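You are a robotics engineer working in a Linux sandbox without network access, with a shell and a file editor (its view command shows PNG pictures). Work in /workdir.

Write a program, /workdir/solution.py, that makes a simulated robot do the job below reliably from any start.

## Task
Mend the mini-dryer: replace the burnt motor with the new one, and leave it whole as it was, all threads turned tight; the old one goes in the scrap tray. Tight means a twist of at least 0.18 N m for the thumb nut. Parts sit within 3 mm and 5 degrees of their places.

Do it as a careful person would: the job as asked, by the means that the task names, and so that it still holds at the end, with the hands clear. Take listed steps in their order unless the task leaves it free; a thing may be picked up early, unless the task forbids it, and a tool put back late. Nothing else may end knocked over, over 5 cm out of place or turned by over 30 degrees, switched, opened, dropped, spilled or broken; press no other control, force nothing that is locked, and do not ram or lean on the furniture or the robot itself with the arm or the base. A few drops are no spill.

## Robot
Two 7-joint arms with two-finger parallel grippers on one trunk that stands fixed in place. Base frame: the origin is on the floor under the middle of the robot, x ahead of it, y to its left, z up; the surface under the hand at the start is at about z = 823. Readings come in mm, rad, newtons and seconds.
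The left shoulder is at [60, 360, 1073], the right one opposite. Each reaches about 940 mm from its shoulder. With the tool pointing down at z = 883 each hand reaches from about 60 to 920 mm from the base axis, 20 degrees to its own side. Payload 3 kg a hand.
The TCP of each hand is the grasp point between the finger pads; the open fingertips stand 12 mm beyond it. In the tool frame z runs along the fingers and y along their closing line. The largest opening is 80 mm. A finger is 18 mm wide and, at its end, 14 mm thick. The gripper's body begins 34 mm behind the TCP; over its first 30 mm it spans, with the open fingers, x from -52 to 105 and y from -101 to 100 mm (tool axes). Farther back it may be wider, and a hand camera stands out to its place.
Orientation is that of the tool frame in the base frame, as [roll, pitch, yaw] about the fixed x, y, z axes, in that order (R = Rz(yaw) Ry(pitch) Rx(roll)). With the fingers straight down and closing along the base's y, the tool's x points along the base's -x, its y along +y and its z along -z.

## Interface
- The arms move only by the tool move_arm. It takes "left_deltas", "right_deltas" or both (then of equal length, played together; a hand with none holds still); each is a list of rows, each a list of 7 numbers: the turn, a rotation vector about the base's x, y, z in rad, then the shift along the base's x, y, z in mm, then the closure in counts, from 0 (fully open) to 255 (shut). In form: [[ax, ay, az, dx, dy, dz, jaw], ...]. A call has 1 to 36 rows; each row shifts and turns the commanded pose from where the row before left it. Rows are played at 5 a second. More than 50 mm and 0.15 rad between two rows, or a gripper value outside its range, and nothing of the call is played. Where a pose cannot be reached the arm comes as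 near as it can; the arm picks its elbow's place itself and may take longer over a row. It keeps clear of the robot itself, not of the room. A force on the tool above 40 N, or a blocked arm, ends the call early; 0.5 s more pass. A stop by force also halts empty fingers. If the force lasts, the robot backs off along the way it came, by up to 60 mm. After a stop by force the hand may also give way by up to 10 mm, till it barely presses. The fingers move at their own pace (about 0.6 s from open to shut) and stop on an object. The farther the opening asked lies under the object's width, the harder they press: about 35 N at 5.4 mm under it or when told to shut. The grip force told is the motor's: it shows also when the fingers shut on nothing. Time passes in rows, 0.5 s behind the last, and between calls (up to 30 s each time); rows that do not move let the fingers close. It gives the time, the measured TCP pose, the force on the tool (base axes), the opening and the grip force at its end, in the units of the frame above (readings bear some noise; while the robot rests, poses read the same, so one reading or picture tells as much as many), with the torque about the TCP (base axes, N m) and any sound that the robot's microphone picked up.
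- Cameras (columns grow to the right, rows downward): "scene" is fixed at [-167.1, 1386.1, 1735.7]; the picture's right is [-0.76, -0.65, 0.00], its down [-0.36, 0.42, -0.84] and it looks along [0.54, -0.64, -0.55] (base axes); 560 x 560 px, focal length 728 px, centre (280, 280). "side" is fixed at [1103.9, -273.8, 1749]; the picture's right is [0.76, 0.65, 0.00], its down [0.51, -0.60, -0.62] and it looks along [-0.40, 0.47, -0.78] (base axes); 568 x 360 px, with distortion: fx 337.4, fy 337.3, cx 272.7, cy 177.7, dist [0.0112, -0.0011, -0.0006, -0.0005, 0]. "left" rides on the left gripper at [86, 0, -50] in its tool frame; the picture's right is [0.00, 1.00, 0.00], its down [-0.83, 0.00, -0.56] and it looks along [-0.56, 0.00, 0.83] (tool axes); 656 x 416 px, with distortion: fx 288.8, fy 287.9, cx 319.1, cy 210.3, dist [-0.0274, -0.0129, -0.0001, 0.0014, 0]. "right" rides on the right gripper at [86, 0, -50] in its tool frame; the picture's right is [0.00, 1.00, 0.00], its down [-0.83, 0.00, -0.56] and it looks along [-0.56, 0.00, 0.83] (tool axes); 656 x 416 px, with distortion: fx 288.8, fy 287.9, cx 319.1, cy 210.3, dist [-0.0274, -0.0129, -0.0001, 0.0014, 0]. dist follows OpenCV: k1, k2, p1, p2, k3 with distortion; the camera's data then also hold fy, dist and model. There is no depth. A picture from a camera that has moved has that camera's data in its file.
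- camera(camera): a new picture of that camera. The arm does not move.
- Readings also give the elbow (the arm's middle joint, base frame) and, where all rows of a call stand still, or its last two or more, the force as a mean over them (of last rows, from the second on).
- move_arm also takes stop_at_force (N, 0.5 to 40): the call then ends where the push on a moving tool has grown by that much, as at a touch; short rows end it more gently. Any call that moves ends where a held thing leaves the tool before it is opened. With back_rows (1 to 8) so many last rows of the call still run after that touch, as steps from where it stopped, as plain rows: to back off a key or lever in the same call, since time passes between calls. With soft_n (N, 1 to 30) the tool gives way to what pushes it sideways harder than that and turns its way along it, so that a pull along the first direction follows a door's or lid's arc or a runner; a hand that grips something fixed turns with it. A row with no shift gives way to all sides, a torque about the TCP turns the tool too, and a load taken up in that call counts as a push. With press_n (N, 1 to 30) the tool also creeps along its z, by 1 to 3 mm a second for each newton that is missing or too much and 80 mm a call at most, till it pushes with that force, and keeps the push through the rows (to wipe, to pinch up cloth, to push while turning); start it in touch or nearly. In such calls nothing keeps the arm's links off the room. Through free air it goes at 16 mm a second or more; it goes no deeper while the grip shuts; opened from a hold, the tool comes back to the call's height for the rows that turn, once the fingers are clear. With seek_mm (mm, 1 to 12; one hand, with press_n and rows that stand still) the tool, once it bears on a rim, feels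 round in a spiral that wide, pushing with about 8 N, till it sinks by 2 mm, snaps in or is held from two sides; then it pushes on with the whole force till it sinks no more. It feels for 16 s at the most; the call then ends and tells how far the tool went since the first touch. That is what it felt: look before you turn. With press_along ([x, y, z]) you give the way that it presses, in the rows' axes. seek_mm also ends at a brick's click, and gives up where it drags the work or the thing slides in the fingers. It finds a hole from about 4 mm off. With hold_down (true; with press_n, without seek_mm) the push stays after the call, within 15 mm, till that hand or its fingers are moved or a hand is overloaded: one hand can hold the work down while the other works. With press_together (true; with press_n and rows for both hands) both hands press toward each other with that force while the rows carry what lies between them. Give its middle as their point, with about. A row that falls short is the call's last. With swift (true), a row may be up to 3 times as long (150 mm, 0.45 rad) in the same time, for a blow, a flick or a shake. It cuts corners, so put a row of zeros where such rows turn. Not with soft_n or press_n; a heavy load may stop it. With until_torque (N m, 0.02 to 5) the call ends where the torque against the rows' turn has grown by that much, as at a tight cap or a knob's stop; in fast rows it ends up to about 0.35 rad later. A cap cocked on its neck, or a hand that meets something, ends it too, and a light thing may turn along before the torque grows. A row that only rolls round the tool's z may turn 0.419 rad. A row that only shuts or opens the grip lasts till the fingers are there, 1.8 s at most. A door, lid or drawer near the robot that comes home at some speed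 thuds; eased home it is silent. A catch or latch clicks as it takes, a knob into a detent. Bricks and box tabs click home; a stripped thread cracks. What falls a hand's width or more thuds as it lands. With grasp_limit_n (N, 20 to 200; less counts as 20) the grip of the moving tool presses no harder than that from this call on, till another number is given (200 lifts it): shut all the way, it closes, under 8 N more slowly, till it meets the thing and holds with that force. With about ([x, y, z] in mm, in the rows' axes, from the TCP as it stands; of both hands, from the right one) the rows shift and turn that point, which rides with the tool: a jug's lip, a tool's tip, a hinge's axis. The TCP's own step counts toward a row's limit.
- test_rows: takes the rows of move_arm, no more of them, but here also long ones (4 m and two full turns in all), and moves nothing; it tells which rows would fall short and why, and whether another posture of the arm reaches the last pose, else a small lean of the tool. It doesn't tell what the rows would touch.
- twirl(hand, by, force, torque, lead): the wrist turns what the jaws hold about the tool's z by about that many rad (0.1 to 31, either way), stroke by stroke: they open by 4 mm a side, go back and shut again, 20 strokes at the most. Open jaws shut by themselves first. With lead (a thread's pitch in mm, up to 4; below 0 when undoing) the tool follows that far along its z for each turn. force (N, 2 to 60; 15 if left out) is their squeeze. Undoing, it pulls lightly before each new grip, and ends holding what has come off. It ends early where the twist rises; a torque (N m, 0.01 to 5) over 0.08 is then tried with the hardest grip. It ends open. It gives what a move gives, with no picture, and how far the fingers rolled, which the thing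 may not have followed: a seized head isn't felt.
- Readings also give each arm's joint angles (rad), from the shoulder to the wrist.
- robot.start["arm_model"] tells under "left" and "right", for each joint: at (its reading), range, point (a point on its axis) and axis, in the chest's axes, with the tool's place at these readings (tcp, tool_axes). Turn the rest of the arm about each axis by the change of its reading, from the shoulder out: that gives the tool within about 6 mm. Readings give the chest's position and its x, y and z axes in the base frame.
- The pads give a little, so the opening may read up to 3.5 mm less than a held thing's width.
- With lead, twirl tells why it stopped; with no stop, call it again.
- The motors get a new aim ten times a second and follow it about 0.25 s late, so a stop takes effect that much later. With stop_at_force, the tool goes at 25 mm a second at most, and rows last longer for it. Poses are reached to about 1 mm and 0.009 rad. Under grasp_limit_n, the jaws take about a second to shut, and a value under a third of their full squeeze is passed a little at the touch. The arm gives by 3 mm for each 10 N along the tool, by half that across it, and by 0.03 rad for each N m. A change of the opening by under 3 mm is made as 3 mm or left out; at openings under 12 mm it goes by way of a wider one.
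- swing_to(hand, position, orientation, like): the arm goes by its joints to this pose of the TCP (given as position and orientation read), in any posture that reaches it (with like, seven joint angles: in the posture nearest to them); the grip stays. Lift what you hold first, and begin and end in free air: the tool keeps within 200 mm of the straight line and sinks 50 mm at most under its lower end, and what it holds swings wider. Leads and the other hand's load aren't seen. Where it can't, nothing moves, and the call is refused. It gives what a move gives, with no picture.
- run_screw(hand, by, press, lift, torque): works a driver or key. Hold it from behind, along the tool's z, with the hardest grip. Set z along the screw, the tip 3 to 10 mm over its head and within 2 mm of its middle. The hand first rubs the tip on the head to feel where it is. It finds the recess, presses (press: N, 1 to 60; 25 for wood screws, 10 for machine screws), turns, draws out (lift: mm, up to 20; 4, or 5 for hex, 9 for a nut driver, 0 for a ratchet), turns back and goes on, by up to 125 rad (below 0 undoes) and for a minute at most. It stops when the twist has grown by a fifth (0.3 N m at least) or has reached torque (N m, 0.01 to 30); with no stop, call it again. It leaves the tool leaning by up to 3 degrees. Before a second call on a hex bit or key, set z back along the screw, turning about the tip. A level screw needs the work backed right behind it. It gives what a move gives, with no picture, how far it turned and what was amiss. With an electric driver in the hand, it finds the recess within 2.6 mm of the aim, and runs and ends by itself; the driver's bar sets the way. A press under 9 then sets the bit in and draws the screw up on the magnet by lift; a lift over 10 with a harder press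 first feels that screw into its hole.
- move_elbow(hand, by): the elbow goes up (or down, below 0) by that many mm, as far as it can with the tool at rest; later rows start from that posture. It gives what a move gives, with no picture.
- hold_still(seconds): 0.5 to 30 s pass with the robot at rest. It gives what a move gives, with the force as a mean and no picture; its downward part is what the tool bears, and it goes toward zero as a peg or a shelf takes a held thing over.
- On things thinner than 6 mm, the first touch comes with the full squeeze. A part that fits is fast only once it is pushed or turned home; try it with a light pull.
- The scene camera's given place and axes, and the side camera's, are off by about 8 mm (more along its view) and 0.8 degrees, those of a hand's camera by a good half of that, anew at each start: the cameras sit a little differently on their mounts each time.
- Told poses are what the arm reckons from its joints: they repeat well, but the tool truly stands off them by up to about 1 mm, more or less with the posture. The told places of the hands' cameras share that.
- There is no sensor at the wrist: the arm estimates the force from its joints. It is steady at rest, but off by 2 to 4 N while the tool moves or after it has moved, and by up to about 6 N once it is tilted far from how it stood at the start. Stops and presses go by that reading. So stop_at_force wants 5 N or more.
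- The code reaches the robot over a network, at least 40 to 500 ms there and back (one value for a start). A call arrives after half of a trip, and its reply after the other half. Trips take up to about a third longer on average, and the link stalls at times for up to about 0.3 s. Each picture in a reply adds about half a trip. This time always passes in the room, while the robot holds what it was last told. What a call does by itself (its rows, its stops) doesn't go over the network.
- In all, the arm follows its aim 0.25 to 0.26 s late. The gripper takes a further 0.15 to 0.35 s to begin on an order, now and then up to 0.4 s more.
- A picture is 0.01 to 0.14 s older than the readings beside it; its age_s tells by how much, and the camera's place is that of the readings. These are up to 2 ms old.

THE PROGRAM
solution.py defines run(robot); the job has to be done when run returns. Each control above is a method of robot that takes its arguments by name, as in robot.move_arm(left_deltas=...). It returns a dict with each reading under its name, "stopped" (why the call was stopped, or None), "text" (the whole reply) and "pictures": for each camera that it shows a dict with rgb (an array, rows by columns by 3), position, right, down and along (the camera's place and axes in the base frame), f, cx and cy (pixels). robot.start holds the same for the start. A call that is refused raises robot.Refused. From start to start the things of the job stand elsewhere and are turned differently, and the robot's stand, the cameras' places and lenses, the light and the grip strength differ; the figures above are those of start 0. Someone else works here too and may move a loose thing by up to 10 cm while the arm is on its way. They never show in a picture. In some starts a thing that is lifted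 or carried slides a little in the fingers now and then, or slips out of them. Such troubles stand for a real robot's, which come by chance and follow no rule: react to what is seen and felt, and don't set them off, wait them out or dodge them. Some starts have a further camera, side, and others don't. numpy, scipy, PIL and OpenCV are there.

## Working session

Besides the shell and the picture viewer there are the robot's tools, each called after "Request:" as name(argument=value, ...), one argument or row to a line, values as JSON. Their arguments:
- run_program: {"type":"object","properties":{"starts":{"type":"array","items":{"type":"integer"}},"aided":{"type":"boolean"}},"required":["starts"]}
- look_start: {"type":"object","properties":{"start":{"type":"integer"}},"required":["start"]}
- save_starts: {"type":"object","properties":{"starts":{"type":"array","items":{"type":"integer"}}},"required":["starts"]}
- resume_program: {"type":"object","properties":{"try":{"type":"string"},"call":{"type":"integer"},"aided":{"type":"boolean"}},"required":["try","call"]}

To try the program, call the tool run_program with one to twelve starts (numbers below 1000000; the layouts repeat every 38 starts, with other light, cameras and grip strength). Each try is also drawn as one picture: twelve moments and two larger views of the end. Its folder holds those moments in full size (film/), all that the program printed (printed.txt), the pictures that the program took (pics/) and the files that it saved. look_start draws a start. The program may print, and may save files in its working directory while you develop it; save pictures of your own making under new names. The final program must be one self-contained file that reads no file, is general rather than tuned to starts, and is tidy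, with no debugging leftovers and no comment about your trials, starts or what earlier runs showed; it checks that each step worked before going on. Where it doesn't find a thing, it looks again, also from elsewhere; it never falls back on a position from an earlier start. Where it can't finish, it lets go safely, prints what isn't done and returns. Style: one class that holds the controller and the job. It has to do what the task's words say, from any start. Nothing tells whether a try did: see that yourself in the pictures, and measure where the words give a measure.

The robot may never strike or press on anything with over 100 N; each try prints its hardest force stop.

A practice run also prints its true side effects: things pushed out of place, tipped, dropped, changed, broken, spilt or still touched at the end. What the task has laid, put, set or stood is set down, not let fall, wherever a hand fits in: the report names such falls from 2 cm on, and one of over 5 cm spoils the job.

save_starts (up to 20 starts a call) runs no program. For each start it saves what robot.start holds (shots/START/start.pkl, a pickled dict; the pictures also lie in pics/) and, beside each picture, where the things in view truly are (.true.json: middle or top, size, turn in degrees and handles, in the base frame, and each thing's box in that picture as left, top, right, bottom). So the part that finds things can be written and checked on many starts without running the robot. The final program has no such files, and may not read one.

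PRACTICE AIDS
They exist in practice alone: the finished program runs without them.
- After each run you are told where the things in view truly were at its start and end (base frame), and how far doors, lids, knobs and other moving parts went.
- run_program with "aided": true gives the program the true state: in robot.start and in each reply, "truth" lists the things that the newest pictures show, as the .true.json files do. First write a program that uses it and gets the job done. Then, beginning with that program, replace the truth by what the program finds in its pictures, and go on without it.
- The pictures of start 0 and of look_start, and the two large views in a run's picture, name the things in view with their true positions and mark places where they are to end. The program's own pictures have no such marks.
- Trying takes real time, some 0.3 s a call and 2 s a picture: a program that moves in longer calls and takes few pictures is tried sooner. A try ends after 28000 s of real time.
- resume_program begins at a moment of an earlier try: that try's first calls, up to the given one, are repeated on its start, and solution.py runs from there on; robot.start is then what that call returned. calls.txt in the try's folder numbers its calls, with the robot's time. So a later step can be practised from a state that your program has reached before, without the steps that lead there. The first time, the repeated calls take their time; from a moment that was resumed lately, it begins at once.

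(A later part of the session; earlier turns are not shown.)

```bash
        pose[:3, :3] = Rotation.from_euler("xyz", self.state[f"{hand}_orientation"]).as_matrix()
        return pose

    def call(self, hand, control, /, **arguments):
        """Works a control and checks that the hand still has its part. Gives why the call stopped, if it did."""
        self.state = getattr(self.robot, control)(**arguments)
        stopped = self.state["stopped"]
        if hand in self.held:
            part = self.held[hand][0]
            if "left the tool" in (stopped or "") or self.state[f"{hand}_finger_gap"] < part.width / 2:
                self.loose[part.name] = at_height(self.held_pose(hand), self.loose[part.name][2, 3])
                del self.held[hand]
                raise Setback(f"the {part.name} slipped out of the fingers")
        return stopped

    def follow(self, hand, poses, step=40, **options):
        """Moves the tool straight through these poses. Gives why it stopped early, if it did."""
        rows, last = [], self.tool(hand)
        for pose in poses:
            turn, shift = Rotation.from_matrix(pose[:3, :3] @ last[:3, :3].T).as_rotvec(), place_of(pose) - place_of(last)
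            count = int(np.ceil(max(norm(shift) / step, norm(turn) / 0.145, 1)))
            rows += [np.r_[turn / count, shift / count, self.jaw[hand]].tolist()] * count
            last = pose
        for first in range(0, len(rows), 36):
            stopped = self.call(hand, "move_arm", **{f"{hand}_deltas": rows[first:first + 36]}, **options)
            if stopped:
                return stopped
        return None

    def travel(self, hand, goal, over=TRAVEL_HEIGHT):
        """Goes up, across over everything on the bench and down to the goal, or as near it as the arm reaches."""
        start = self.tool(hand)
        if np.abs(start - goal)[:3, :3].max() < 0.02 and norm(place_of(start) - place_of(goal)) < 2:
            return
        top = max(start[2, 3], goal[2, 3], self.bench + over)
        ends = np.array([[*pose[:2, 3], top, wrist_roll(hand, place_of(pose), yaw_of(pose)), lean_of(pose)]
                         for pose in (start, goal)])
        count = int(max(norm(ends[1, :2] - ends[0, :2]) / 38, norm(ends[1, 3:] - ends[0, 3:]) / 0.12)) + 2
        across = [tool_pose(place, roll - wrist_roll(hand, np.array(place), 0), lean)
                  for *place, roll, lean in np.linspace(*ends, count)[1:]]
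        up, down = ([at_height(pose, z) for z in np.linspace(pose[2, 3], top, int((top - pose[2, 3]) / 38) + 2)]
                    for pose in (start, goal))
        path = [within_reach(hand, pose) for pose in up[1:] + across + down[-2::-1]]
        stopped = self.follow(hand, path)
        if stopped or norm(place_of(self.tool(hand)) - place_of(path[-1])) > 15:
            raise Setback(f"the {hand} arm did not get where it was sent ({stopped or 'it fell short'})")

    def align(self, hand, goal, tolerance):
        """Nudges the tool till it rests within the tolerance of the goal, sideways."""
        for _ in range(4):
            self.call(hand, "hold_still", seconds=0.7)
            miss = place_of(goal) - place_of(self.tool(hand))
            if norm(miss[:2]) < tolerance:
                return
            self.follow(hand, [shifted(goal, -0.3 * miss)])
        self.call(hand, "hold_still", seconds=0.7)

    def set_jaws(self, hand, opening, squeeze=200):
        self.jaw[hand] = jaw_counts(opening)
        self.follow(hand, [self.tool(hand)] * 3, grasp_limit_n=squeeze)


def run(robot):
    DryerRepair(robot).run()
E
python3 - <<'E'
s=open('/workdir/dev/job.py').read()
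s=s.replace('TIGHT = 0.18\n','''TIGHT = 0.18
THREAD_ANGLE = 2 * np.pi * (NUT_ON_THREAD - PLATE_TOP) / THREAD_PITCH
# Sideways offsets at which a part is tried in its seat.
FEELING = [radius * heading(2 * np.pi * i / count) for radius, count in ((0, 1), (0.9, 5), (1.8, 9)) for i in range(count)]
''')
s=s.replace('''Spot = namedtuple(''','''def jaw_counts(opening):
    return round(255 * (1 - opening / 80))


Spot = namedtuple(''')
s=s.replace("self.housing = self.tray = self.free = self.room = None\n","self.housing = self.home = self.tray = self.free = self.room = None\n        self.displaced = False\n")
open('/workdir/dev/job.py','w').write(s)
s=open('/workdir/dev/vision.py').read()
s=s.replace("from collections import namedtuple\n","from collections import namedtuple\nfrom functools import partial\n")
s=s.replace('''def outline(view''','''SEEN = 0.25  # the edge score from which a part counts as seen


def outline(view''')
open('/workdir/dev/vision.py','w').write(s)
E
cat > dev/hook.py <<'E'


# ---- dev hook
import time as _time, traceback as _tb, pickle as _pk
def _f(v):
    if isinstance(v,Part): return v.name
    if isinstance(v,View): return 'v'
    if isinstance(v,Spot): return f"Spot({v.rating:.0f},{_f(v.place)},{v.yaw/DEG:.0f},{v.lean/DEG:.0f})"
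    if isinstance(v,np.ndarray):
        if v.shape==(4,4): return f"<{v[0,3]:.1f} {v[1,3]:.1f} {v[2,3]:.1f} y{yaw_of(v)/DEG:.1f} t{min(tilt_of(v),np.pi-tilt_of(v))/DEG:.1f}>"
        return str(np.round(v,2).tolist()) if v.size<7 else '..'
    if isinstance(v,(list,tuple)): return '('+','.join(_f(x) for x in v)+')' if len(v)<5 else f'[{len(v)}]'
    if isinstance(v,(float,np.floating)): return f'{v:.2f}'
    return str(v)
class _Rec:
    def __init__(s,r): s.r=r; s.n=0; s.start=r.start; s.Refused=r.Refused; s.truth=r.start.get('truth'); s.t=0; s.log=open('log.txt','w'); s.seen={}
    def w(s,m): s.log.write(f'{s.n} {s.t:.0f}s {m}\n'); s.log.flush()
    def __getattr__(s,k):
        def f(**a):
            r=getattr(s.r,k)(**a); s.n+=1; s.t=r.get('clock',s.t)
            if k!='camera':
                h=a.get('hand') or ('right' if 'right_deltas' in a else 'left')
                ex=' | '.join(l for l in r['text'].split('\n') if not l.startswith(('left_','right_','clock','chest')) and 'joints allow' not in l and 'mean' not in l)
                ex=ex.replace("the force on the tool changed by as much as was asked; the commanded pose now lies on the row's line, as far along as the tool got",'F')
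                if k!='hold_still' and (ex or len(a)>1): s.w(f"  . {k} {h[0]} p{r[h+'_position']} F{r[h+'_wrist_force']} M{r[h+'_moment']} gap {r[h+'_finger_gap']} {r[h+'_finger_force']} q7 {r[h+'_joint angles'][6]} {ex[:260]}")
            elif r.get('truth'):
                o=[]
                for t in r['truth']:
                    if 'centre' in t and any(k in t['name'] for k in('nut','housing','grille','motor','filter','tray')):
                        e=(t['name'][-6:],[int(v) for v in t['centre']],int(t['yaw']),t.get('tilt'))
                        if str(e) not in s.seen: s.seen[str(e)]=1; o.append(e)
                if o: s.w(f'  T {o}')
            return r
        return f
def run(robot):
    rec=_Rec(robot); t0=_time.time()
    def wrap(name,fn,skip,pre=False):
        def g(*a,**k):
            if pre:
                rec.w(f"== {name}({','.join(_f(x) for x in a[skip:])}) real {_time.time()-t0:.0f}")
                _pk.dump({k:v for k,v in job.__dict__.items() if k not in('robot','state','room','spots','held')}|{'spots':{k:tuple(v) for k,v in job.spots.items()}},open(f'job{rec.n}.pkl','wb'))
            try: r=fn(*a,**k)
            except Setback as e:
                if not getattr(e,'told',0): e.told=1; rec.w(f'!! {name}: {e}')
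                raise
            if not pre: rec.w(f"{name}({','.join(_f(x) for x in a[skip:])}) -> {_f(r)}")
            return r
        return g
    for n in 'find_dryer bring_dryer_near lay_out take_off take_out_motor scrap_motor put_on put_dryer_back check_dryer recover slide_dryer'.split(): setattr(DryerRepair,n,wrap(n,getattr(DryerRepair,n),1,True))
    for n in 'calibrate bench_spot tray_spot best_grip find_seat set_down twirl proof_twist held_pose'.split(): setattr(DryerRepair,n,wrap(n,getattr(DryerRepair,n),1))
    for n in 'find_round find_grille find_studs find_held find_tray'.split(): globals()[n]=wrap(n,globals()[n],1)
    job=DryerRepair(rec)
    try: job.run()
    except Exception: print(_tb.format_exc()[-900:])
    print(f'calls {rec.n} robot {rec.t:.0f}s real {_time.time()-t0:.0f}s')
E
cat > build.sh <<'E'
#!/bin/bash
# ./build.sh -> final ; ./build.sh dev -> with logging hook
cd /workdir; cat dev/vision.py dev/job.py > solution.py
[ "$1" = dev ] && cat dev/hook.py >> solution.py
python3 -c "import solution" && wc -l solution.py
E
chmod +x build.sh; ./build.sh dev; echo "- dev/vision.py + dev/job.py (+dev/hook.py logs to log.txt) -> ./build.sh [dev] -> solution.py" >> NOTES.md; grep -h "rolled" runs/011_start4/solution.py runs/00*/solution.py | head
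```

```text
1196 solution.py
```

```bash
cd /workdir && sed -i "s/            if k!='camera':/            if k=='twirl' and 'tw' not in s.seen: s.seen['tw']=1; s.w(str([x for x in r if not x.startswith(('left_','right_'))]))\n            if k!='camera':/" dev/hook.py && ./build.sh dev
```

```text
1197 solution.py
```

Request:
run_program(
  starts=[0],
  aided=true,
)

```text
start 0: the program ran to its end; ended at 1036 s after 323 calls; force stops 3, the hardest at 86 N; side effects: none; picture: runs/012_start0/film.png
truly, at the start (base frame, mm): dryer housing middle [685.0, 132.0, 888.0], turned -47.0 degrees; new motor middle [703.0, 469.0, 867.0], turned -123.0 degrees; intake grille middle [709.0, 110.0, 946.0], turned -47.0 degrees; thumb nut middle [658.0, 164.0, 949.0], turned -47.0 degrees; thumb nut middle [759.0, 56.0, 949.0], turned -47.0 degrees; scrap tray top [709.0, -148.0, 827.0], turned -91.0 degrees; scrap tray middle [709.0, -148.0, 838.0], turned -91.0 degrees; magenta tub middle [755.0, -313.0, 900.0], turned -88.0 degrees; dog toothbrush middle [633.0, -423.0, 905.0], turned -101.0 degrees; clear jar middle [642.0, -427.0, 909.0], turned -98.0 degrees; spare part board middle [703.0, 469.0, 829.0], turned -123.0 degrees
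truly, at the end (base frame, mm): dryer housing middle [685.0, 132.0, 888.0], turned -46.0 degrees; new motor middle [708.0, 110.0, 894.0], turned 144.0 degrees; intake grille middle [709.0, 110.0, 946.0], turned -46.0 degrees; thumb nut middle [673.0, 173.0, 832.0], turned 38.0 degrees; thumb nut middle [816.0, 550.0, 832.0], turned -34.0 degrees; burnt motor middle [684.0, -124.0, 863.0], turned -176.0 degrees; scrap tray top [709.0, -148.0, 827.0], turned -91.0 degrees; dog toothbrush middle [633.0, -423.0, 905.0], turned -101.0 degrees; clear jar middle [642.0, -427.0, 909.0], turned -98.0 degrees; red spatula middle [653.0, -535.0, 876.0], turned -98.0 degrees; pink tub middle [650.0, -535.0, 875.0], turned -98.0 degrees; magenta tub middle [755.0, -313.0, 900.0], turned -88.0 degrees; spare part board middle [703.0, 469.0, 829.0], turned -123.0 degrees
truly, parts that move: chip reader button slides from 0 (shut) to 4 (open) mm: -0 at the start, -0 to -0 on the way, -0 at the end; slicker release button slides from 0 (shut) to 4 (open) mm: -0 at the start, -0 to -0 on the way, -0 at the end; nail grinder switch turns from 0 (shut) to 50 (open) degrees: -0 at the start, -0 to -0 on the way, -0 at the end; ribbon drawer slides from 0 (shut) to 328 (open) mm: 0 at the start, 0 to 0 on the way, 0 at the end; comb drawer slides from 0 (shut) to 328 (open) mm: 0 at the start, 0 to 0 on the way, 0 at the end
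Setback: the first thumb nut did not run down its thread.
Setback: the left arm did not get where it was sent (stopped in row 25 (left hand): the force on the tool passed its limit at 86 N (the readings are from after the stop); the commanded pose is now the measured one).
Setback: the left arm did not get where it was sent (stopped in row 17 (left hand): the force on the tool passed its limit at 70 N (the readings are from after the stop); the commanded pose is now the measured one).
Setback: the left arm did not get where it was sent (stopped in row 17 (left hand): the force on the tool passed its limit at 73 N (the readings are from after the stop); the commanded pose is now the measured one).
Not done: fit the first thumb nut; fit the second thumb nut; put the dryer back; check the dryer
calls 323 robot 1036s real 995s
```

```bash
cd /workdir && f=$(find runs/012_start0 -name log.txt); wc $f; grep -v "find_tray.*None" $f | cut -c1-230 | head -150
```

```text
  230  3509 23108 runs/012_start0/log.txt
0 0s == find_dryer() real 0
4 7s   T [('ousing', [685, 132, 888], -47, 0), (' motor', [703, 469, 867], -123, 0), ('grille', [709, 110, 946], -47, 0), ('mb nut', [658, 164, 949], -47, 0), ('mb nut', [759, 56, 949], -47, 0), ('p tray', [709, -148, 838], -91, 0
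7 13s find_grille(<704.5 102.3 928.0 y-46.7 t0.0>,15,..) -> <707.2 109.0 934.1 y-46.8 t0.0>
31 55s calibrate(left,<707.2 109.0 934.1 y-46.8 t0.0>) -> ([0.13, -2.82, 4.46, 0.0, 0.0, 0.0],<708.6 108.9 927.2 y-46.9 t0.0>)
56 105s calibrate(right,<708.6 108.9 927.2 y-46.9 t0.0>) -> ([-2.53, 1.92, 6.01, -0.0, -0.0, -0.0],<708.8 109.4 927.8 y-46.9 t0.0>)
56 105s == bring_dryer_near() real 69
56 105s == lay_out() real 69
93 171s find_tray(822.16) -> <708.0 -150.0 826.2 y90.0 t0.0>
93 171s find_tray(822.16) -> <708.0 -148.0 826.2 y90.0 t0.0>
93 171s find_tray(822.16) -> <707.8 -146.9 826.2 y87.6 t0.0>
93 171s find_tray(822.16) -> <710.0 -150.0 826.2 y90.0 t0.0>
93 171s find_tray(822.16) -> <708.0 -148.0 826.2 y90.0 t0.0>
93 171s find_tray(822.16) -> <708.0 -152.0 826.2 y90.0 t0.0>
93 171s find_tray(822.16) -> <708.0 -148.0 826.2 y90.0 t0.0>
93 171s find_round(new motor,[582.67, -129.01, 830.16],200) -> (<763.2 -236.7 830.2 y-0.0 t0.0>,0.10)
93 171s find_round(new motor,[634.53, -323.55, 830.16],200) -> (<574.9 -211.2 830.2 y-0.0 t0.0>,0.02)
93 171s find_round(new motor,[609.57, -520.07, 830.16],200) -> (<662.6 -640.5 830.2 y-0.0 t0.0>,0.21)
93 171s find_round(new motor,[860.79, -561.49, 830.16],200) -> (<1014.3 -370.5 830.2 y-0.0 t0.0>,0.12)
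93 171s find_round(new motor,[885.21, -288.96, 830.16],200) -> (<893.8 -422.4 830.2 y-0.0 t0.0>,0.14)
93 171s find_round(new motor,[815.8, -24.71, 830.16],200) -> (<883.0 -29.4 830.2 y-0.0 t0.0>,0.17)
93 171s find_round(new motor,[580.47, 134.84, 830.16],200) -> (<632.3 147.5 830.2 y-0.0 t0.0>,0.20)
93 171s find_round(new motor,[623.06, 321.44, 830.16],200) -> (<702.9 467.7 830.2 y-0.0 t0.0>,0.48)
93 171s find_round(new motor,[604.65, 518.81, 830.16],200) -> (<702.7 468.1 830.2 y-0.0 t0.0>,0.45)
93 171s find_round(new motor,[868.68, 565.32, 830.16],200) -> (<703.1 468.6 830.2 y-0.0 t0.0>,0.44)
93 171s find_round(new motor,[890.99, 287.67, 830.16],200) -> (<715.3 458.2 830.2 y-0.0 t0.0>,0.21)
93 171s find_round(new motor,[821.85, 25.3, 830.16],200) -> (<884.9 -35.1 830.2 y-0.0 t0.0>,0.21)
93 171s tray_spot(left,0) -> Spot(13,[684.0, -124.0, 826.16],45,0)
93 171s bench_spot(intake grille,(left,0)) -> Spot(31,[712.0, 288.0, 822.16],225,0)
93 171s bench_spot(air filter,(left,0)) -> Spot(24,[644.0, -20.0, 822.16],60,0)
93 171s bench_spot(first thumb nut,(left,0)) -> Spot(24,[820.0, 380.0, 822.16],270,0)
93 171s bench_spot(second thumb nut,(left,0)) -> Spot(25,[824.0, 548.0, 822.16],345,0)
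93 171s == take_off(first thumb nut) real 115
93 171s best_grip(left,[658.0, 162.96, 939.16],15,..,(0.00)) -> Spot(31,[658.0, 162.96, 939.16],165,0)
96 180s find_round(first thumb nut,[658.0, 162.96, 939.16],6,([759.13, 54.9, 939.16])) -> (<657.9 162.6 939.2 y-0.0 t0.0>,0.48)
98 183s   . move_arm l p[658.4, 162.6, 954.8] F[-0.7, 0.2, 0.6] M[-0.24, 0.11, 0.17] gap 45.9 0.1 q7 -2.8 
100 260s ['stopped', 'text', 'clock', 'chest position', 'chest axes', 'fingers rolled', 'strokes', 'truth', 'pictures']
100 260s   . twirl l p[657.8, 163.0, 957.0] F[-1.4, -0.6, -0.1] M[-0.31, 0.13, 0.25] gap 41.7 0.2 q7 1.784 fingers rolled: -17.471 | strokes: 7
101 323s   . twirl l p[657.1, 163.2, 959.8] F[-0.9, -0.2, 0.4] M[-0.2, -0.1, 0.1] gap 41.7 0.0 q7 1.778 fingers rolled: -12.566 | strokes: 5
102 370s   . twirl l p[656.8, 162.7, 966.0] F[-0.7, 0.0, -0.2] M[-0.18, -0.32, 0.07] gap 26.7 20.6 q7 1.78 fingers rolled: -9.425 | strokes: 4 | stopped: it has come off its thread and is still held
102 370s twirl(-52.70) -> (it has come off its thread and is still held,39.46)
103 371s   . move_arm l p[656.8, 162.7, 965.9] F[-0.6, -0.1, -0.3] M[-0.17, -0.33, 0.08] gap 26.4 34.2 q7 1.78 
104 373s   . move_arm l p[656.9, 162.7, 998.5] F[-1.3, 0.2, -0.3] M[-0.23, -0.06, 0.08] gap 26.4 35.0 q7 1.785 
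107 382s   T [('ousing', [685, 132, 888], -46, 0), ('grille', [709, 110, 946], -46, 0), ('mb nut', [819, 380, 923], -116, 0), ('mb nut', [760, 57, 949], -46, 0)]
107 382s find_held(first thumb nut,<819.3 379.9 928.1 y-89.5 t0.2>,<-0.5 0.0 15.7 y0.0 t0.1>) -> ([-8.58, 3.61, 0.31],0.47)
108 387s   . move_arm l p[820.0, 388.7, 837.5] F[-1.0, -0.2, -0.3] M[-0.23, -0.11, 0.2] gap 26.4 34.3 q7 -1.543 stopped in row 4 (left hand): F
108 387s held_pose(left) -> <820.1 379.7 818.2 y-90.0 t0.2>
108 387s held_pose(left) -> <820.1 379.7 818.2 y-90.0 t0.2>
109 389s   . move_arm l p[820.0, 388.7, 837.5] F[-1.6, -0.2, -1.0] M[-0.32, -0.2, 0.21] gap 46.5 0.1 q7 -1.55 
110 391s set_down(left,Spot(24,[820.0, 380.0, 822.16],270,0)) -> True
110 391s == take_off(second thumb nut) real 359
110 391s best_grip(left,[759.13, 54.9, 939.16],15,..,(0.00)) -> Spot(31,[759.13, 54.9, 939.16],150,0)
113 400s   T [('mb nut', [820, 389, 832], -117, 0)]
113 400s find_round(second thumb nut,[759.13, 54.9, 939.16],6,([820.09, 379.67, 822.16])) -> (<759.9 55.8 939.2 y-0.0 t0.0>,0.58)
115 403s   . move_arm l p[760.2, 55.1, 954.7] F[-0.7, 0.3, 0.2] M[-0.31, -0.01, 0.15] gap 46.5 0.1 q7 -3.084 
121 485s   . twirl l p[759.6, 56.6, 956.4] F[-0.6, -0.3, -0.3] M[-0.19, -0.1, 0.24] gap 41.4 0.2 q7 1.738 fingers rolled: -17.645 | strokes: 7
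122 548s   . twirl l p[759.6, 56.1, 959.0] F[-1.2, 0.3, 0.0] M[-0.32, -0.2, 0.12] gap 41.4 0.0 q7 1.749 fingers rolled: -12.566 | strokes: 5
123 594s   . twirl l p[759.9, 56.5, 965.4] F[-1.7, -0.2, -0.5] M[-0.21, -0.06, 0.0] gap 26.4 20.9 q7 1.758 fingers rolled: -9.425 | strokes: 4 | stopped: it has come off its thread and is still held
123 594s twirl(-52.70) -> (it has come off its thread and is still held,39.64)
124 596s   . move_arm l p[759.9, 56.5, 965.3] F[-1.6, -0.4, -0.4] M[-0.18, -0.05, 0.01] gap 26.1 34.3 q7 1.758 
125 598s   . move_arm l p[759.7, 56.3, 998.5] F[-0.8, 0.2, -0.5] M[-0.1, -0.16, -0.06] gap 26.1 34.2 q7 1.761 
128 605s   T [('mb nut', [824, 549, 922], -33, 1)]
128 605s find_held(second thumb nut,<823.8 548.8 927.1 y-14.8 t0.5>,<0.5 0.0 15.0 y0.0 t0.5>) -> ([-9.28, 4.14, 0.99],0.52)
129 610s   . move_arm l p[816.3, 550.0, 837.7] F[-2.0, -1.1, 0.4] M[-0.21, 0.05, 0.31] gap 26.1 34.6 q7 -0.543 stopped in row 4 (left hand): F
129 610s held_pose(left) -> <824.8 547.4 818.7 y-15.3 t0.4>
129 610s held_pose(left) -> <824.8 547.4 818.7 y-15.3 t0.4>
130 612s   . move_arm l p[816.3, 550.0, 837.7] F[-2.0, -0.9, 0.1] M[-0.21, 0.08, 0.3] gap 46.2 0.0 q7 -0.543 
131 613s set_down(left,Spot(25,[824.0, 548.0, 822.16],345,0)) -> True
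131 613s == take_off(intake grille) real 647
131 613s best_grip(left,[708.56, 108.93, 927.16],28,[-2.65, -2.39, -2.13, 0.49, 0.75, 1.01],(0.00)) -> Spot(31,[708.56, 108.93, 927.16],-152,0)
135 624s   T [('mb nut', [816, 550, 832], -34, 0)]
135 624s find_grille(<708.6 108.9 927.2 y-46.9 t0.0>,6) -> <708.4 109.5 927.4 y-46.1 t0.0>
137 627s   . move_arm l p[708.7, 109.8, 955.3] F[-0.7, 0.0, -0.3] M[-0.12, -0.06, 0.11] gap 50.1 0.0 q7 -2.129 
139 630s   . move_arm l p[708.6, 109.9, 955.6] F[-1.0, -0.1, -0.2] M[-0.15, -0.11, 0.11] gap 29.7 34.6 q7 -2.129 
140 632s   . move_arm l p[708.4, 109.8, 1000.7] F[-1.7, 0.2, -1.0] M[-0.41, -0.12, 0.08] gap 29.7 35.2 q7 -2.143 
143 637s   T [('filter', [709, 110, 919], -46, 0), ('grille', [712, 288, 931], -30, 0), (' motor', [709, 110, 894], -46, 0)]
143 637s find_grille(<712.3 287.9 912.1 y-29.6 t0.2>,9,(0.88,0.92,0.96,1.00)) -> <712.2 288.0 912.2 y-29.7 t0.2>
144 642s   . move_arm l p[712.9, 287.8, 850.3] F[-0.1, 0.4, 0.8] M[-0.44, 0.12, 0.12] gap 29.7 35.1 q7 -2.091 stopped in row 4 (left hand): F
144 642s held_pose(left) -> <712.5 287.7 822.2 y-29.1 t0.1>
144 642s held_pose(left) -> <712.5 287.7 822.2 y-29.1 t0.1>
145 644s   . move_arm l p[712.9, 287.8, 850.3] F[-0.1, 0.2, 0.7] M[-0.36, 0.13, 0.09] gap 49.8 0.0 q7 -2.093 
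146 645s set_down(left,Spot(31,[712.0, 288.0, 822.16],225,0)) -> True
146 645s == take_off(air filter) real 675
146 645s best_grip(left,[708.56, 108.93, 907.16],17,[-0.03, 1.54, 3.11, 4.68],(0.00)) -> Spot(31,[708.56, 108.93, 907.16],178,0)
149 650s   T [('grille', [713, 288, 841], -29, 0)]
149 650s find_round(air filter,[708.56, 108.93, 907.16],6,()) -> (<708.7 109.2 907.2 y-0.0 t0.0>,0.76)
151 654s   . move_arm l p[708.5, 108.9, 923.8] F[-1.0, 0.0, 0.8] M[-0.3, -0.1, 0.27] gap 67.8 0.0 q7 -2.616 
153 657s   . move_arm l p[708.6, 109.0, 924.1] F[-0.9, -0.1, 0.9] M[-0.32, -0.08, 0.27] gap 57.6 21.0 q7 -2.616 
154 660s   . move_arm l p[708.7, 109.4, 989.4] F[-0.8, 0.0, -0.3] M[-0.2, 0.03, 0.06] gap 57.6 20.4 q7 -2.641 
158 671s   T [('filter', [646, -19, 924], -164, 0)]
158 671s find_held(air filter,<645.6 -20.0 929.1 y59.8 t0.2>,<0.1 0.0 16.9 y-0.0 t0.1>) -> ([-0.65, 0.09, 0.35],0.45)
159 676s   . move_arm l p[644.7, -20.2, 839.0] F[-1.4, -0.1, -0.3] M[-0.17, -0.02, 0.2] gap 57.6 20.9 q7 1.625 stopped in row 4 (left hand): F
159 676s held_pose(left) -> <644.7 -20.3 822.1 y60.3 t0.1>
159 676s held_pose(left) -> <644.7 -20.3 822.1 y60.3 t0.1>
160 678s   . move_arm l p[644.7, -20.2, 838.9] F[-1.4, -0.3, -0.4] M[-0.15, -0.04, 0.21] gap 68.4 0.2 q7 1.623 
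161 679s set_down(left,Spot(24,[644.0, -20.0, 822.16],60,0)) -> True
161 679s == take_out_motor() real 708
161 679s best_grip(left,[708.56, 108.93, 857.16],65,[-0.03, 1.54, 3.11, 4.68],(0.00)) -> Spot(31,[708.56, 108.93, 857.16],178,0)
165 691s   T [('filter', [645, -20, 834], -163, 0)]
165 691s find_round(burnt motor,[708.56, 108.93, 857.16],6,()) -> (<708.3 109.5 857.2 y-0.0 t0.0>,0.46)
167 694s   . move_arm l p[708.3, 109.3, 921.8] F[-1.5, 0.0, -0.9] M[-0.19, 0.05, 0.0] gap 47.4 0.0 q7 -2.615 
169 697s   . move_arm l p[708.4, 109.5, 922.1] F[-0.3, -0.3, -1.0] M[-0.3, 0.22, -0.02] gap 25.8 34.8 q7 -2.615 
170 702s   . move_arm l p[708.8, 110.3, 1036.4] F[-0.2, -0.1, -4.1] M[-0.45, -0.06, 0.06] gap 25.8 34.6 q7 -2.656 
173 710s   T [(' motor', [730, 70, 1137], 101, 0)]
173 710s find_tray(822.16) -> <708.0 -152.0 826.2 y90.0 t0.0>
173 710s tray_spot(left,0.00) -> Spot(9,[684.0, -124.0, 826.16],45,0)
176 716s   T [(' motor', [682, -122, 951], -176, 0)]
176 716s find_held(burnt motor,<681.5 -122.4 980.8 y45.1 t0.3>,<0.0 0.0 64.9 y0.0 t0.1>) -> ([0.07, 1.68, 0.19],0.37)
177 722s   . move_arm l p[684.4, -123.6, 892.4] F[-0.9, -0.8, -2.1] M[-0.11, -0.03, 0.07] gap 25.8 35.0 q7 1.452 stopped in row 4 (left hand): F
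177 722s held_pose(left) -> <684.7 -123.6 825.8 y45.1 t0.2>
177 722s held_pose(left) -> <684.7 -123.6 825.8 y45.1 t0.2>
178 723s   . move_arm l p[683.6, -124.2, 892.6] F[-0.8, -0.9, 0.0] M[-0.1, -0.01, 0.15] gap 47.7 0.0 q7 1.454 
179 724s set_down(left,Spot(9,[684.0, -124.0, 826.16],45,0)) -> True
179 724s == scrap_motor() real 745
179 724s best_grip(left,[684.69, -123.65, 826.16],65,..,(0.00)) -> Spot(-969,[684.69, -123.65, 826.16],150,0)
183 736s   T [(' motor', [684, -124, 863], -176, 0)]
183 736s find_round(burnt motor,[684.69, -123.65, 826.16],6,()) -> (<684.0 -124.5 826.2 y-0.0 t0.0>,0.48)
183 736s == put_on(new motor) real 751
190 754s find_round(new motor,[702.89, 467.66, 857.16],130,()) -> (<702.9 466.0 857.2 y-0.0 t0.0>,0.20)
190 754s find_round(new motor,[702.89, 467.66, 869.16],130,()) -> (<700.7 472.1 869.2 y-0.0 t0.0>,0.14)
190 754s find_round(new motor,[702.89, 467.66, 830.16],130,()) -> (<702.9 468.1 830.2 y-0.0 t0.0>,0.44)
190 754s find_round(new motor,[702.89, 467.66, 822.16],130,()) -> (<703.2 467.6 822.2 y-0.0 t0.0>,0.36)
190 754s best_grip(left,[702.91, 468.14, 830.16],65,..,(0.00)) -> Spot(30,[702.91, 468.14, 830.16],270,0)
193 763s find_round(new motor,[702.91, 468.14, 830.16],6,()) -> (<702.6 468.2 830.2 y-0.0 t0.0>,0.43)
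195 766s   . move_arm l p[702.2, 468.2, 895.0] F[-1.2, 0.1, 1.0] M[-0.23, -0.12, 0.25] gap 47.7 0.0 q7 -1.686 
197 769s   . move_arm l p[702.4, 468.1, 895.2] F[-0.5, -0.3, 0.8] M[-0.31, 0.05, 0.2] gap 25.5 34.8 q7 -1.686 
198 771s   . move_arm l p[702.1, 468.5, 934.4] F[-1.9, -0.7, -2.8] M[-0.14, -0.04, 0.11] gap 25.5 35.1 q7 -1.695 
198 771s best_grip(left,[708.56, 108.93, 857.16],65,[-0.03, 1.54, 3.11, 4.68],(0)) -> Spot(31,[708.56, 108.93, 857.16],178,0)
201 778s   T [(' motor', [659, 111, 1004], 145, 0)]
201 778s find_held(new motor,<658.1 109.7 1037.5 y178.5 t0.2>,<0.1 0.0 64.9 y0.0 t0.2>) -> ([1.14, 4.03, -0.57],0.41)
201 778s find_round(dryer,[708.56, 108.93, 822.16],6) -> (<708.5 109.4 822.2 y-0.0 t0.0>,0.37)
201 778s find_seat(v,new motor) -> <708.5 109.4 857.2 y-0.0 t0.0>
203 785s   . move_arm l p[707.1, 110.1, 940.6] F[-2.2, -0.3, -2.7] M[-0.22, -0.19, 0.2] gap 25.5 35.1 q7 -2.635 
208 792s   . move_arm l p[707.6, 109.2, 927.5] F[-1.4, -0.8, -2.7] M[-0.27, -0.04, 0.2] gap 25.5 35.0 q7 -2.625 stopped in row 11 (left hand): F
208 792s held_pose(left) -> <709.0 108.6 858.5 y178.3 t0.3>
210 795s   . move_arm l p[707.3, 109.5, 929.0] F[-0.6, -0.2, 0.7] M[-0.12, 0.02, 0.02] gap 48.3 0.1 q7 -2.627 
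211 796s == put_on(air filter) real 800
211 796s best_grip(left,[644.7, -20.25, 822.16],17,..,(0.00)) -> Spot(29,[644.7, -20.25, 822.16],60,0)
215 808s   T [(' motor', [708, 110, 894], 144, 0)]
215 808s find_round(air filter,[644.7, -20.25, 822.16],6,()) -> (<645.1 -20.2 822.2 y-0.0 t0.0>,0.62)
217 811s   . move_arm l p[645.2, -20.0, 839.8] F[-0.6, -0.1, -0.1] M[-0.31, 0.06, 0.4] gap 68.4 0.0 q7 1.611 
219 814s   . move_arm l p[645.1, -19.8, 839.5] F[-0.7, -0.3, -0.2] M[-0.28, 0.04, 0.4] gap 57.6 17.2 q7 1.611 
220 817s   . move_arm l p[645.5, -19.9, 878.7] F[-1.9, -0.8, -0.1] M[-0.19, -0.01, 0.02] gap 57.6 17.6 q7 1.611 
220 817s best_grip(left,[708.52, 109.4, 907.16],17,[-0.03, 1.54, 3.11, 4.68],(0)) -> Spot(31,[708.52, 109.4, 907.16],178,0)
224 829s   T [('filter', [657, 110, 985], -45, 0)]
224 829s find_held(air filter,<656.4 109.4 990.3 y178.2 t0.2>,<0.3 0.0 17.3 y-0.0 t0.1>) -> ([-0.25, -0.17, 0.14],0.50)
224 829s find_round(dryer,[708.52, 109.4, 822.16],6) -> (<708.1 109.4 822.2 y-0.0 t0.0>,0.42)
224 829s find_seat(v,air filter) -> <708.1 109.4 907.2 y-0.0 t0.0>
226 832s   . move_arm l p[708.4, 109.6, 949.9] F[-0.6, 0.2, 0.6] M[-0.12, -0.16, 0.15] gap 57.6 17.5 q7 -2.665 
231 841s   . move_arm l p[708.1, 109.4, 924.2] F[-2.2, 1.5, 9.1] M[-0.33, 0.13, 0.21] gap 57.6 17.3 q7 -2.642 
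231 841s held_pose(left) -> <708.5 109.4 906.9 y178.4 t0.1>
```

View /workdir/runs/012_start0/film.png

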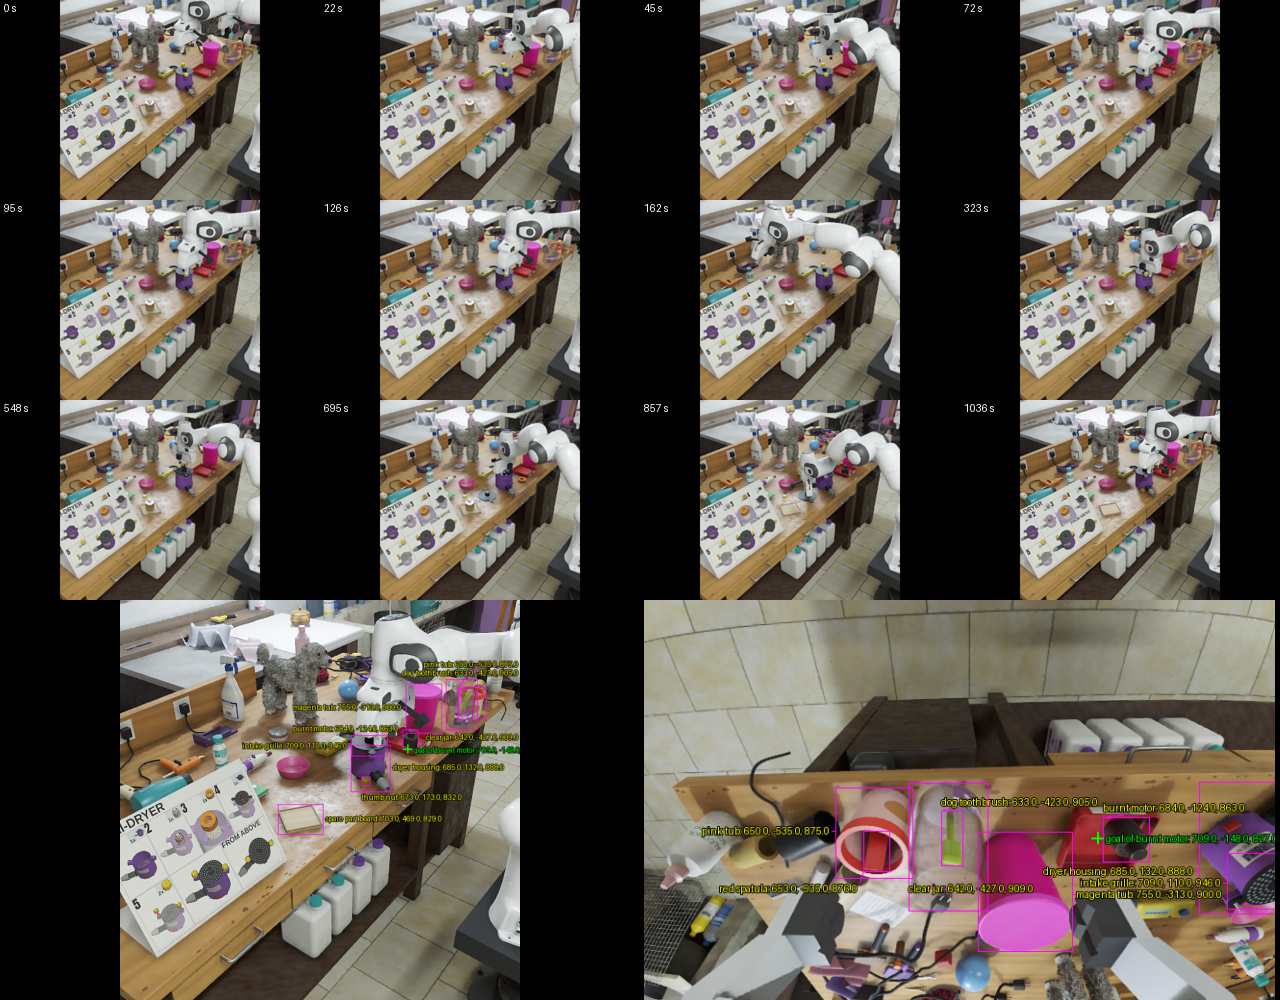

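```bash
cd /workdir && f=runs/012_start0/log.txt; grep -v "find_tray.*None" $f | cut -c1-250 | tail -n +151; ls runs/012_start0/pics | grep png | tr '\n' ' '
```

```text
233 844s   . move_arm l p[708.0, 109.4, 924.2] F[-0.2, 0.3, 0.4] M[-0.28, 0.08, 0.21] gap 67.5 0.1 q7 -2.641 
234 845s == put_on(intake grille) real 845
234 845s best_grip(left,[712.52, 287.7, 822.16],28,[-2.34, -2.08, -1.82, 0.8, 1.06, 1.32],(0.00)) -> Spot(31,[712.52, 287.7, 822.16],-134,0)
237 850s   T [('filter', [708, 110, 919], -45, 0)]
237 850s find_grille(<712.5 287.7 822.2 y-29.1 t0.0>,6) -> <712.5 287.6 822.3 y-29.3 t0.0>
239 854s   . move_arm l p[712.2, 287.3, 849.9] F[-0.9, 0.3, 0.8] M[-0.3, 0.07, 0.26] gap 49.5 0.1 q7 -2.112 
241 857s   . move_arm l p[712.2, 287.4, 850.0] F[-0.8, 0.0, 0.9] M[-0.32, 0.06, 0.29] gap 29.7 35.2 q7 -2.11 
242 859s   . move_arm l p[712.4, 286.9, 890.4] F[-0.7, -0.9, -0.2] M[-0.16, 0.04, 0.07] gap 29.7 35.1 q7 -2.122 
242 859s best_grip(left,[708.09, 109.45, 927.16],28,[-2.65, 0.49],(0)) -> Spot(31,[708.09, 109.45, 927.16],-152,0)
245 864s   T [('grille', [664, 87, 991], -47, 0)]
245 864s find_grille(<664.3 86.1 972.3 y-47.0 t0.2>,9,(0.88,0.92,0.96,1.00)) -> <664.3 86.5 972.3 y-47.1 t0.2>
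245 864s find_round(dryer,[708.09, 109.45, 822.16],6) -> (<708.7 109.6 822.2 y-0.0 t0.0>,0.22)
245 864s find_studs(<708.7 109.6 822.2 y-46.9 t0.0>,0.14) -> (<708.5 109.4 822.2 y-46.1 t0.0>,0.37)
245 864s find_seat(v,intake grille) -> <708.5 109.4 927.2 y-46.1 t0.0>
247 867s   . move_arm l p[707.9, 108.9, 983.1] F[-0.1, 0.1, -0.2] M[-0.28, -0.03, 0.05] gap 29.7 34.9 q7 -2.133 
258 882s   . move_arm l p[708.4, 108.3, 955.2] F[-0.8, -1.2, 0.9] M[-0.16, 0.06, 0.26] gap 29.7 35.1 q7 -2.121 stopped in row 18 (left hand): F
258 882s held_pose(left) -> <708.6 108.8 927.4 y-45.8 t0.1>
260 885s   . move_arm l p[707.4, 109.1, 956.9] F[-1.2, 0.0, 0.0] M[-0.12, 0.13, 0.1] gap 49.8 0.1 q7 -2.122 
261 886s == put_on(first thumb nut) real 885
261 886s best_grip(left,[820.09, 379.67, 822.16],15,..,(0.00)) -> Spot(24,[820.09, 379.67, 822.16],270,0)
264 891s   T [('grille', [708, 110, 946], -46, 0)]
264 891s find_round(first thumb nut,[820.09, 379.67, 822.16],6,([824.79, 547.39, 822.16])) -> (<820.0 388.1 822.2 y-0.0 t0.0>,0.47)
266 894s   . move_arm l p[820.2, 388.2, 838.2] F[-1.3, 0.7, -0.1] M[-0.47, -0.03, 0.25] gap 45.6 0.0 q7 -1.55 
268 897s   . move_arm l p[820.2, 388.2, 838.0] F[-1.3, 0.7, -0.1] M[-0.47, -0.02, 0.26] gap 26.4 35.2 q7 -1.55 
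269 900s   . move_arm l p[819.8, 388.7, 877.9] F[-0.8, -0.4, -0.3] M[-0.14, 0.06, 0.14] gap 26.4 34.5 q7 -1.552 
269 900s best_grip(left,[657.22, 162.77, 939.16],15,..,(0)) -> Spot(31,[657.22, 162.77, 939.16],165,0)
272 907s   T [('mb nut', [610, 175, 982], 138, 0)]
272 907s find_held(first thumb nut,<609.2 175.0 987.9 y165.3 t0.2>,<-0.1 0.0 15.8 y0.0 t0.0>) -> ([-8.66, 4.25, 0.58],0.50)
272 907s find_round(stud,[657.22, 162.77, 822.16],6) -> (<656.7 162.9 822.2 y-0.0 t0.0>,0.55)
272 907s find_seat(v,first thumb nut) -> <656.7 162.9 939.2 y-0.0 t0.0>
274 910s   . move_arm l p[665.8, 160.7, 974.4] F[-1.0, 0.4, 0.5] M[-0.26, 0.04, 0.27] gap 26.4 35.1 q7 -2.95 
285 923s   . move_arm l p[666.3, 160.8, 967.1] F[-0.9, -1.6, -0.6] M[-0.16, 0.16, 0.13] gap 26.4 34.9 q7 -2.944 stopped in row 8 (left hand): F
285 923s held_pose(left) -> <657.9 163.1 947.1 y164.9 t0.2>
287 944s   . twirl l p[664.7, 161.0, 965.9] F[-0.6, -0.4, 0.1] M[-0.15, 0.24, 0.18] gap 0.0 6.1 q7 -0.613 heard: thud | fingers rolled: 0.698 | strokes: 1 | stopped: the grip shut on nothing
287 944s twirl(47.70) -> (the grip shut on nothing,0.70)
288 946s   . move_arm l p[664.7, 161.0, 965.9] F[-0.7, -0.4, 0.2] M[-0.16, 0.23, 0.18] gap 46.2 0.0 q7 -0.613 
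289 947s !! put_on: the first thumb nut did not run down its thread
289 947s == recover() real 939
293 955s best_grip(left,[708.52, 109.44, 927.16],28,[-2.64, -2.38, -2.11, 0.5, 0.77, 1.03],(0.00)) -> Spot(31,[708.52, 109.44, 927.16],-151,0)
296 964s   T [('mb nut', [673, 173, 832], 38, 180)]
296 964s find_grille(<708.5 109.4 927.2 y-46.1 t0.0>,6) -> <707.9 109.0 927.1 y-46.0 t0.0>
296 964s == put_on(first thumb nut) real 949
296 964s best_grip(left,[657.22, 162.77, 939.16],15,..,(0.00)) -> Spot(31,[657.22, 162.77, 939.16],165,0)
299 968s find_round(first thumb nut,[657.22, 162.77, 939.16],6,([824.79, 547.39, 822.16])) -> (None,0.00)
305 981s find_round(first thumb nut,[657.22, 162.77, 939.16],130,([824.79, 547.39, 822.16])) -> (None,0.00)
305 981s find_round(first thumb nut,[657.22, 162.77, 945.16],130,([824.79, 547.39, 822.16])) -> (None,0.00)
305 981s find_round(first thumb nut,[657.22, 162.77, 822.16],130,([824.79, 547.39, 822.16])) -> (<671.5 173.3 822.2 y-0.0 t0.0>,0.29)
305 981s best_grip(left,[671.47, 173.28, 822.16],15,..,(0.00)) -> Spot(-44,[671.47, 173.28, 822.16],285,0)
306 988s   . move_arm l p[672.2, 173.9, 951.3] F[-2.7, -1.1, 3.1] M[-0.32, 0.02, 0.13] gap 46.2 0.5 q7 -0.998 stops so far: 1, the hardest at 86 N | stopped in row 25 (left hand): the force on the tool passed its limit at 86 N (the readings are from 
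306 988s !! put_on: the left arm did not get where it was sent (stopped in row 25 (left hand): the force on the tool passed its limit at 86 N (the readings are from after the stop); the commanded pose is now the measured one)
306 988s == recover() real 964
307 989s   . move_arm l p[672.4, 174.6, 1077.0] F[-0.2, -0.5, -0.1] M[-0.14, -0.06, 0.12] gap 46.2 0.0 q7 -1.0 stops so far: 1, the hardest at 86 N
308 993s   . move_arm l p[449.6, 420.0, 1162.3] F[-1.0, -0.4, 0.1] M[-0.23, -0.06, 0.12] gap 46.2 0.0 q7 -0.108 stops so far: 1, the hardest at 86 N
309 995s   . move_arm r p[450.7, -419.9, 1076.3] F[0.2, -0.6, -1.3] M[-0.06, -0.04, 0.01] gap 80.1 0.0 q7 -0.171 stops so far: 1, the hardest at 86 N
310 997s   . move_arm r p[449.0, -420.2, 1162.7] F[0.6, 1.9, -1.8] M[-0.29, 0.07, -0.17] gap 80.1 0.1 q7 -0.162 stops so far: 1, the hardest at 86 N
310 997s best_grip(left,[707.91, 109.02, 927.16],28,[-2.63, -2.37, -2.11, 0.51, 0.77, 1.03],(0.00)) -> Spot(31,[707.91, 109.02, 927.16],-151,0)
311 1004s   . move_arm l p[708.2, 109.9, 1041.0] F[0.0, -0.1, 1.0] M[-0.22, 0.02, 0.09] gap 46.2 0.1 q7 -2.257 stops so far: 1, the hardest at 86 N
313 1005s find_grille(<707.9 109.0 927.2 y-46.0 t0.0>,6) -> <708.0 109.5 927.4 y-46.1 t0.0>
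313 1005s == put_on(first thumb nut) real 976
313 1005s best_grip(left,[671.47, 173.28, 822.16],15,..,(0.00)) -> Spot(-44,[671.47, 173.28, 822.16],285,0)
314 1010s   . move_arm l p[674.3, 173.3, 951.4] F[-3.0, 1.2, 5.3] M[-0.27, 0.07, 0.35] gap 46.5 0.4 q7 -1.061 stops so far: 2, the hardest at 86 N | stopped in row 17 (left hand): the force on the tool passed its limit at 70 N (the readings are from 
314 1010s !! put_on: the left arm did not get where it was sent (stopped in row 17 (left hand): the force on the tool passed its limit at 70 N (the readings are from after the stop); the commanded pose is now the measured one)
314 1010s == recover() real 980
315 1011s   . move_arm l p[674.7, 172.8, 1076.6] F[-1.7, 0.4, 1.5] M[-0.37, -0.17, 0.09] gap 46.2 0.0 q7 -1.042 stops so far: 2, the hardest at 86 N
316 1015s   . move_arm l p[449.8, 420.1, 1161.4] F[-1.8, -0.5, 0.5] M[-0.04, -0.19, 0.16] gap 46.2 0.0 q7 -0.049 stops so far: 2, the hardest at 86 N
317 1017s   . move_arm r p[449.1, -419.9, 1077.3] F[0.4, 1.0, -0.6] M[-0.25, 0.09, 0.03] gap 80.1 0.1 q7 -0.161 stops so far: 2, the hardest at 86 N
318 1019s   . move_arm r p[450.0, -419.9, 1162.5] F[0.0, 0.7, -1.1] M[-0.24, -0.08, -0.14] gap 80.1 0.1 q7 -0.161 stops so far: 2, the hardest at 86 N
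318 1019s best_grip(left,[707.98, 109.46, 927.16],28,[-2.64, -2.37, -2.11, 0.5, 0.77, 1.03],(0.00)) -> Spot(31,[707.98, 109.46, 927.16],-151,0)
319 1026s   . move_arm l p[708.2, 109.9, 1041.4] F[-0.4, 0.5, 0.2] M[-0.36, 0.0, 0.18] gap 46.2 0.1 q7 -2.299 stops so far: 2, the hardest at 86 N
321 1027s find_grille(<708.0 109.5 927.2 y-46.1 t0.0>,6) -> <708.4 109.5 927.3 y-46.1 t0.0>
321 1027s == put_on(first thumb nut) real 990
321 1027s best_grip(left,[671.47, 173.28, 822.16],15,..,(0.00)) -> Spot(-44,[671.47, 173.28, 822.16],285,0)
322 1032s   . move_arm l p[671.3, 174.2, 951.3] F[-1.7, 1.2, 3.2] M[-0.36, -0.01, 0.38] gap 46.2 0.5 q7 -1.103 stops so far: 3, the hardest at 86 N | stopped in row 17 (left hand): the force on the tool passed its limit at 73 N (the readings are from
322 1032s !! put_on: the left arm did not get where it was sent (stopped in row 17 (left hand): the force on the tool passed its limit at 73 N (the readings are from after the stop); the commanded pose is now the measured one)
323 1036s   . move_arm l p[449.8, 419.6, 1161.5] F[-0.4, -0.4, 0.5] M[-0.05, -0.2, 0.18] gap 46.2 0.0 q7 0.024 stops so far: 3, the hardest at 86 N
000_left.png 000_right.png 000_scene.png 000_side.png 005_left.png 009_left.png 013_left.png 017_left.png 021_left.png 025_left.png 029_left.png 033_left.png 037_left.png 040_left.png 046_right.png 050_right.png 054_right.png 058_right.png 062_right.png 066_right.png 070_right.png 073_right.png 077_right.png 080_right.png 084_right.png 088_right.png 091_right.png 095_right.png 100_left.png 104_left.png 107_left.png 111_left.png 114_left.png 118_left.png 121_left.png 136_left.png 143_left.png 161_left.png 168_left.png 177_left.png 183_left.png 193_left.png 200_left.png 209_left.png 212_left.png 220_left.png 224_left.png 227_left.png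 230_left.png 239_left.png 253_left.png 263_left.png 276_left.png 285_left.png 304_left.png 313_left.png 338_left.png 341_left.png 344_left.png 347_left.png 356_left.png 364_left.png 
```

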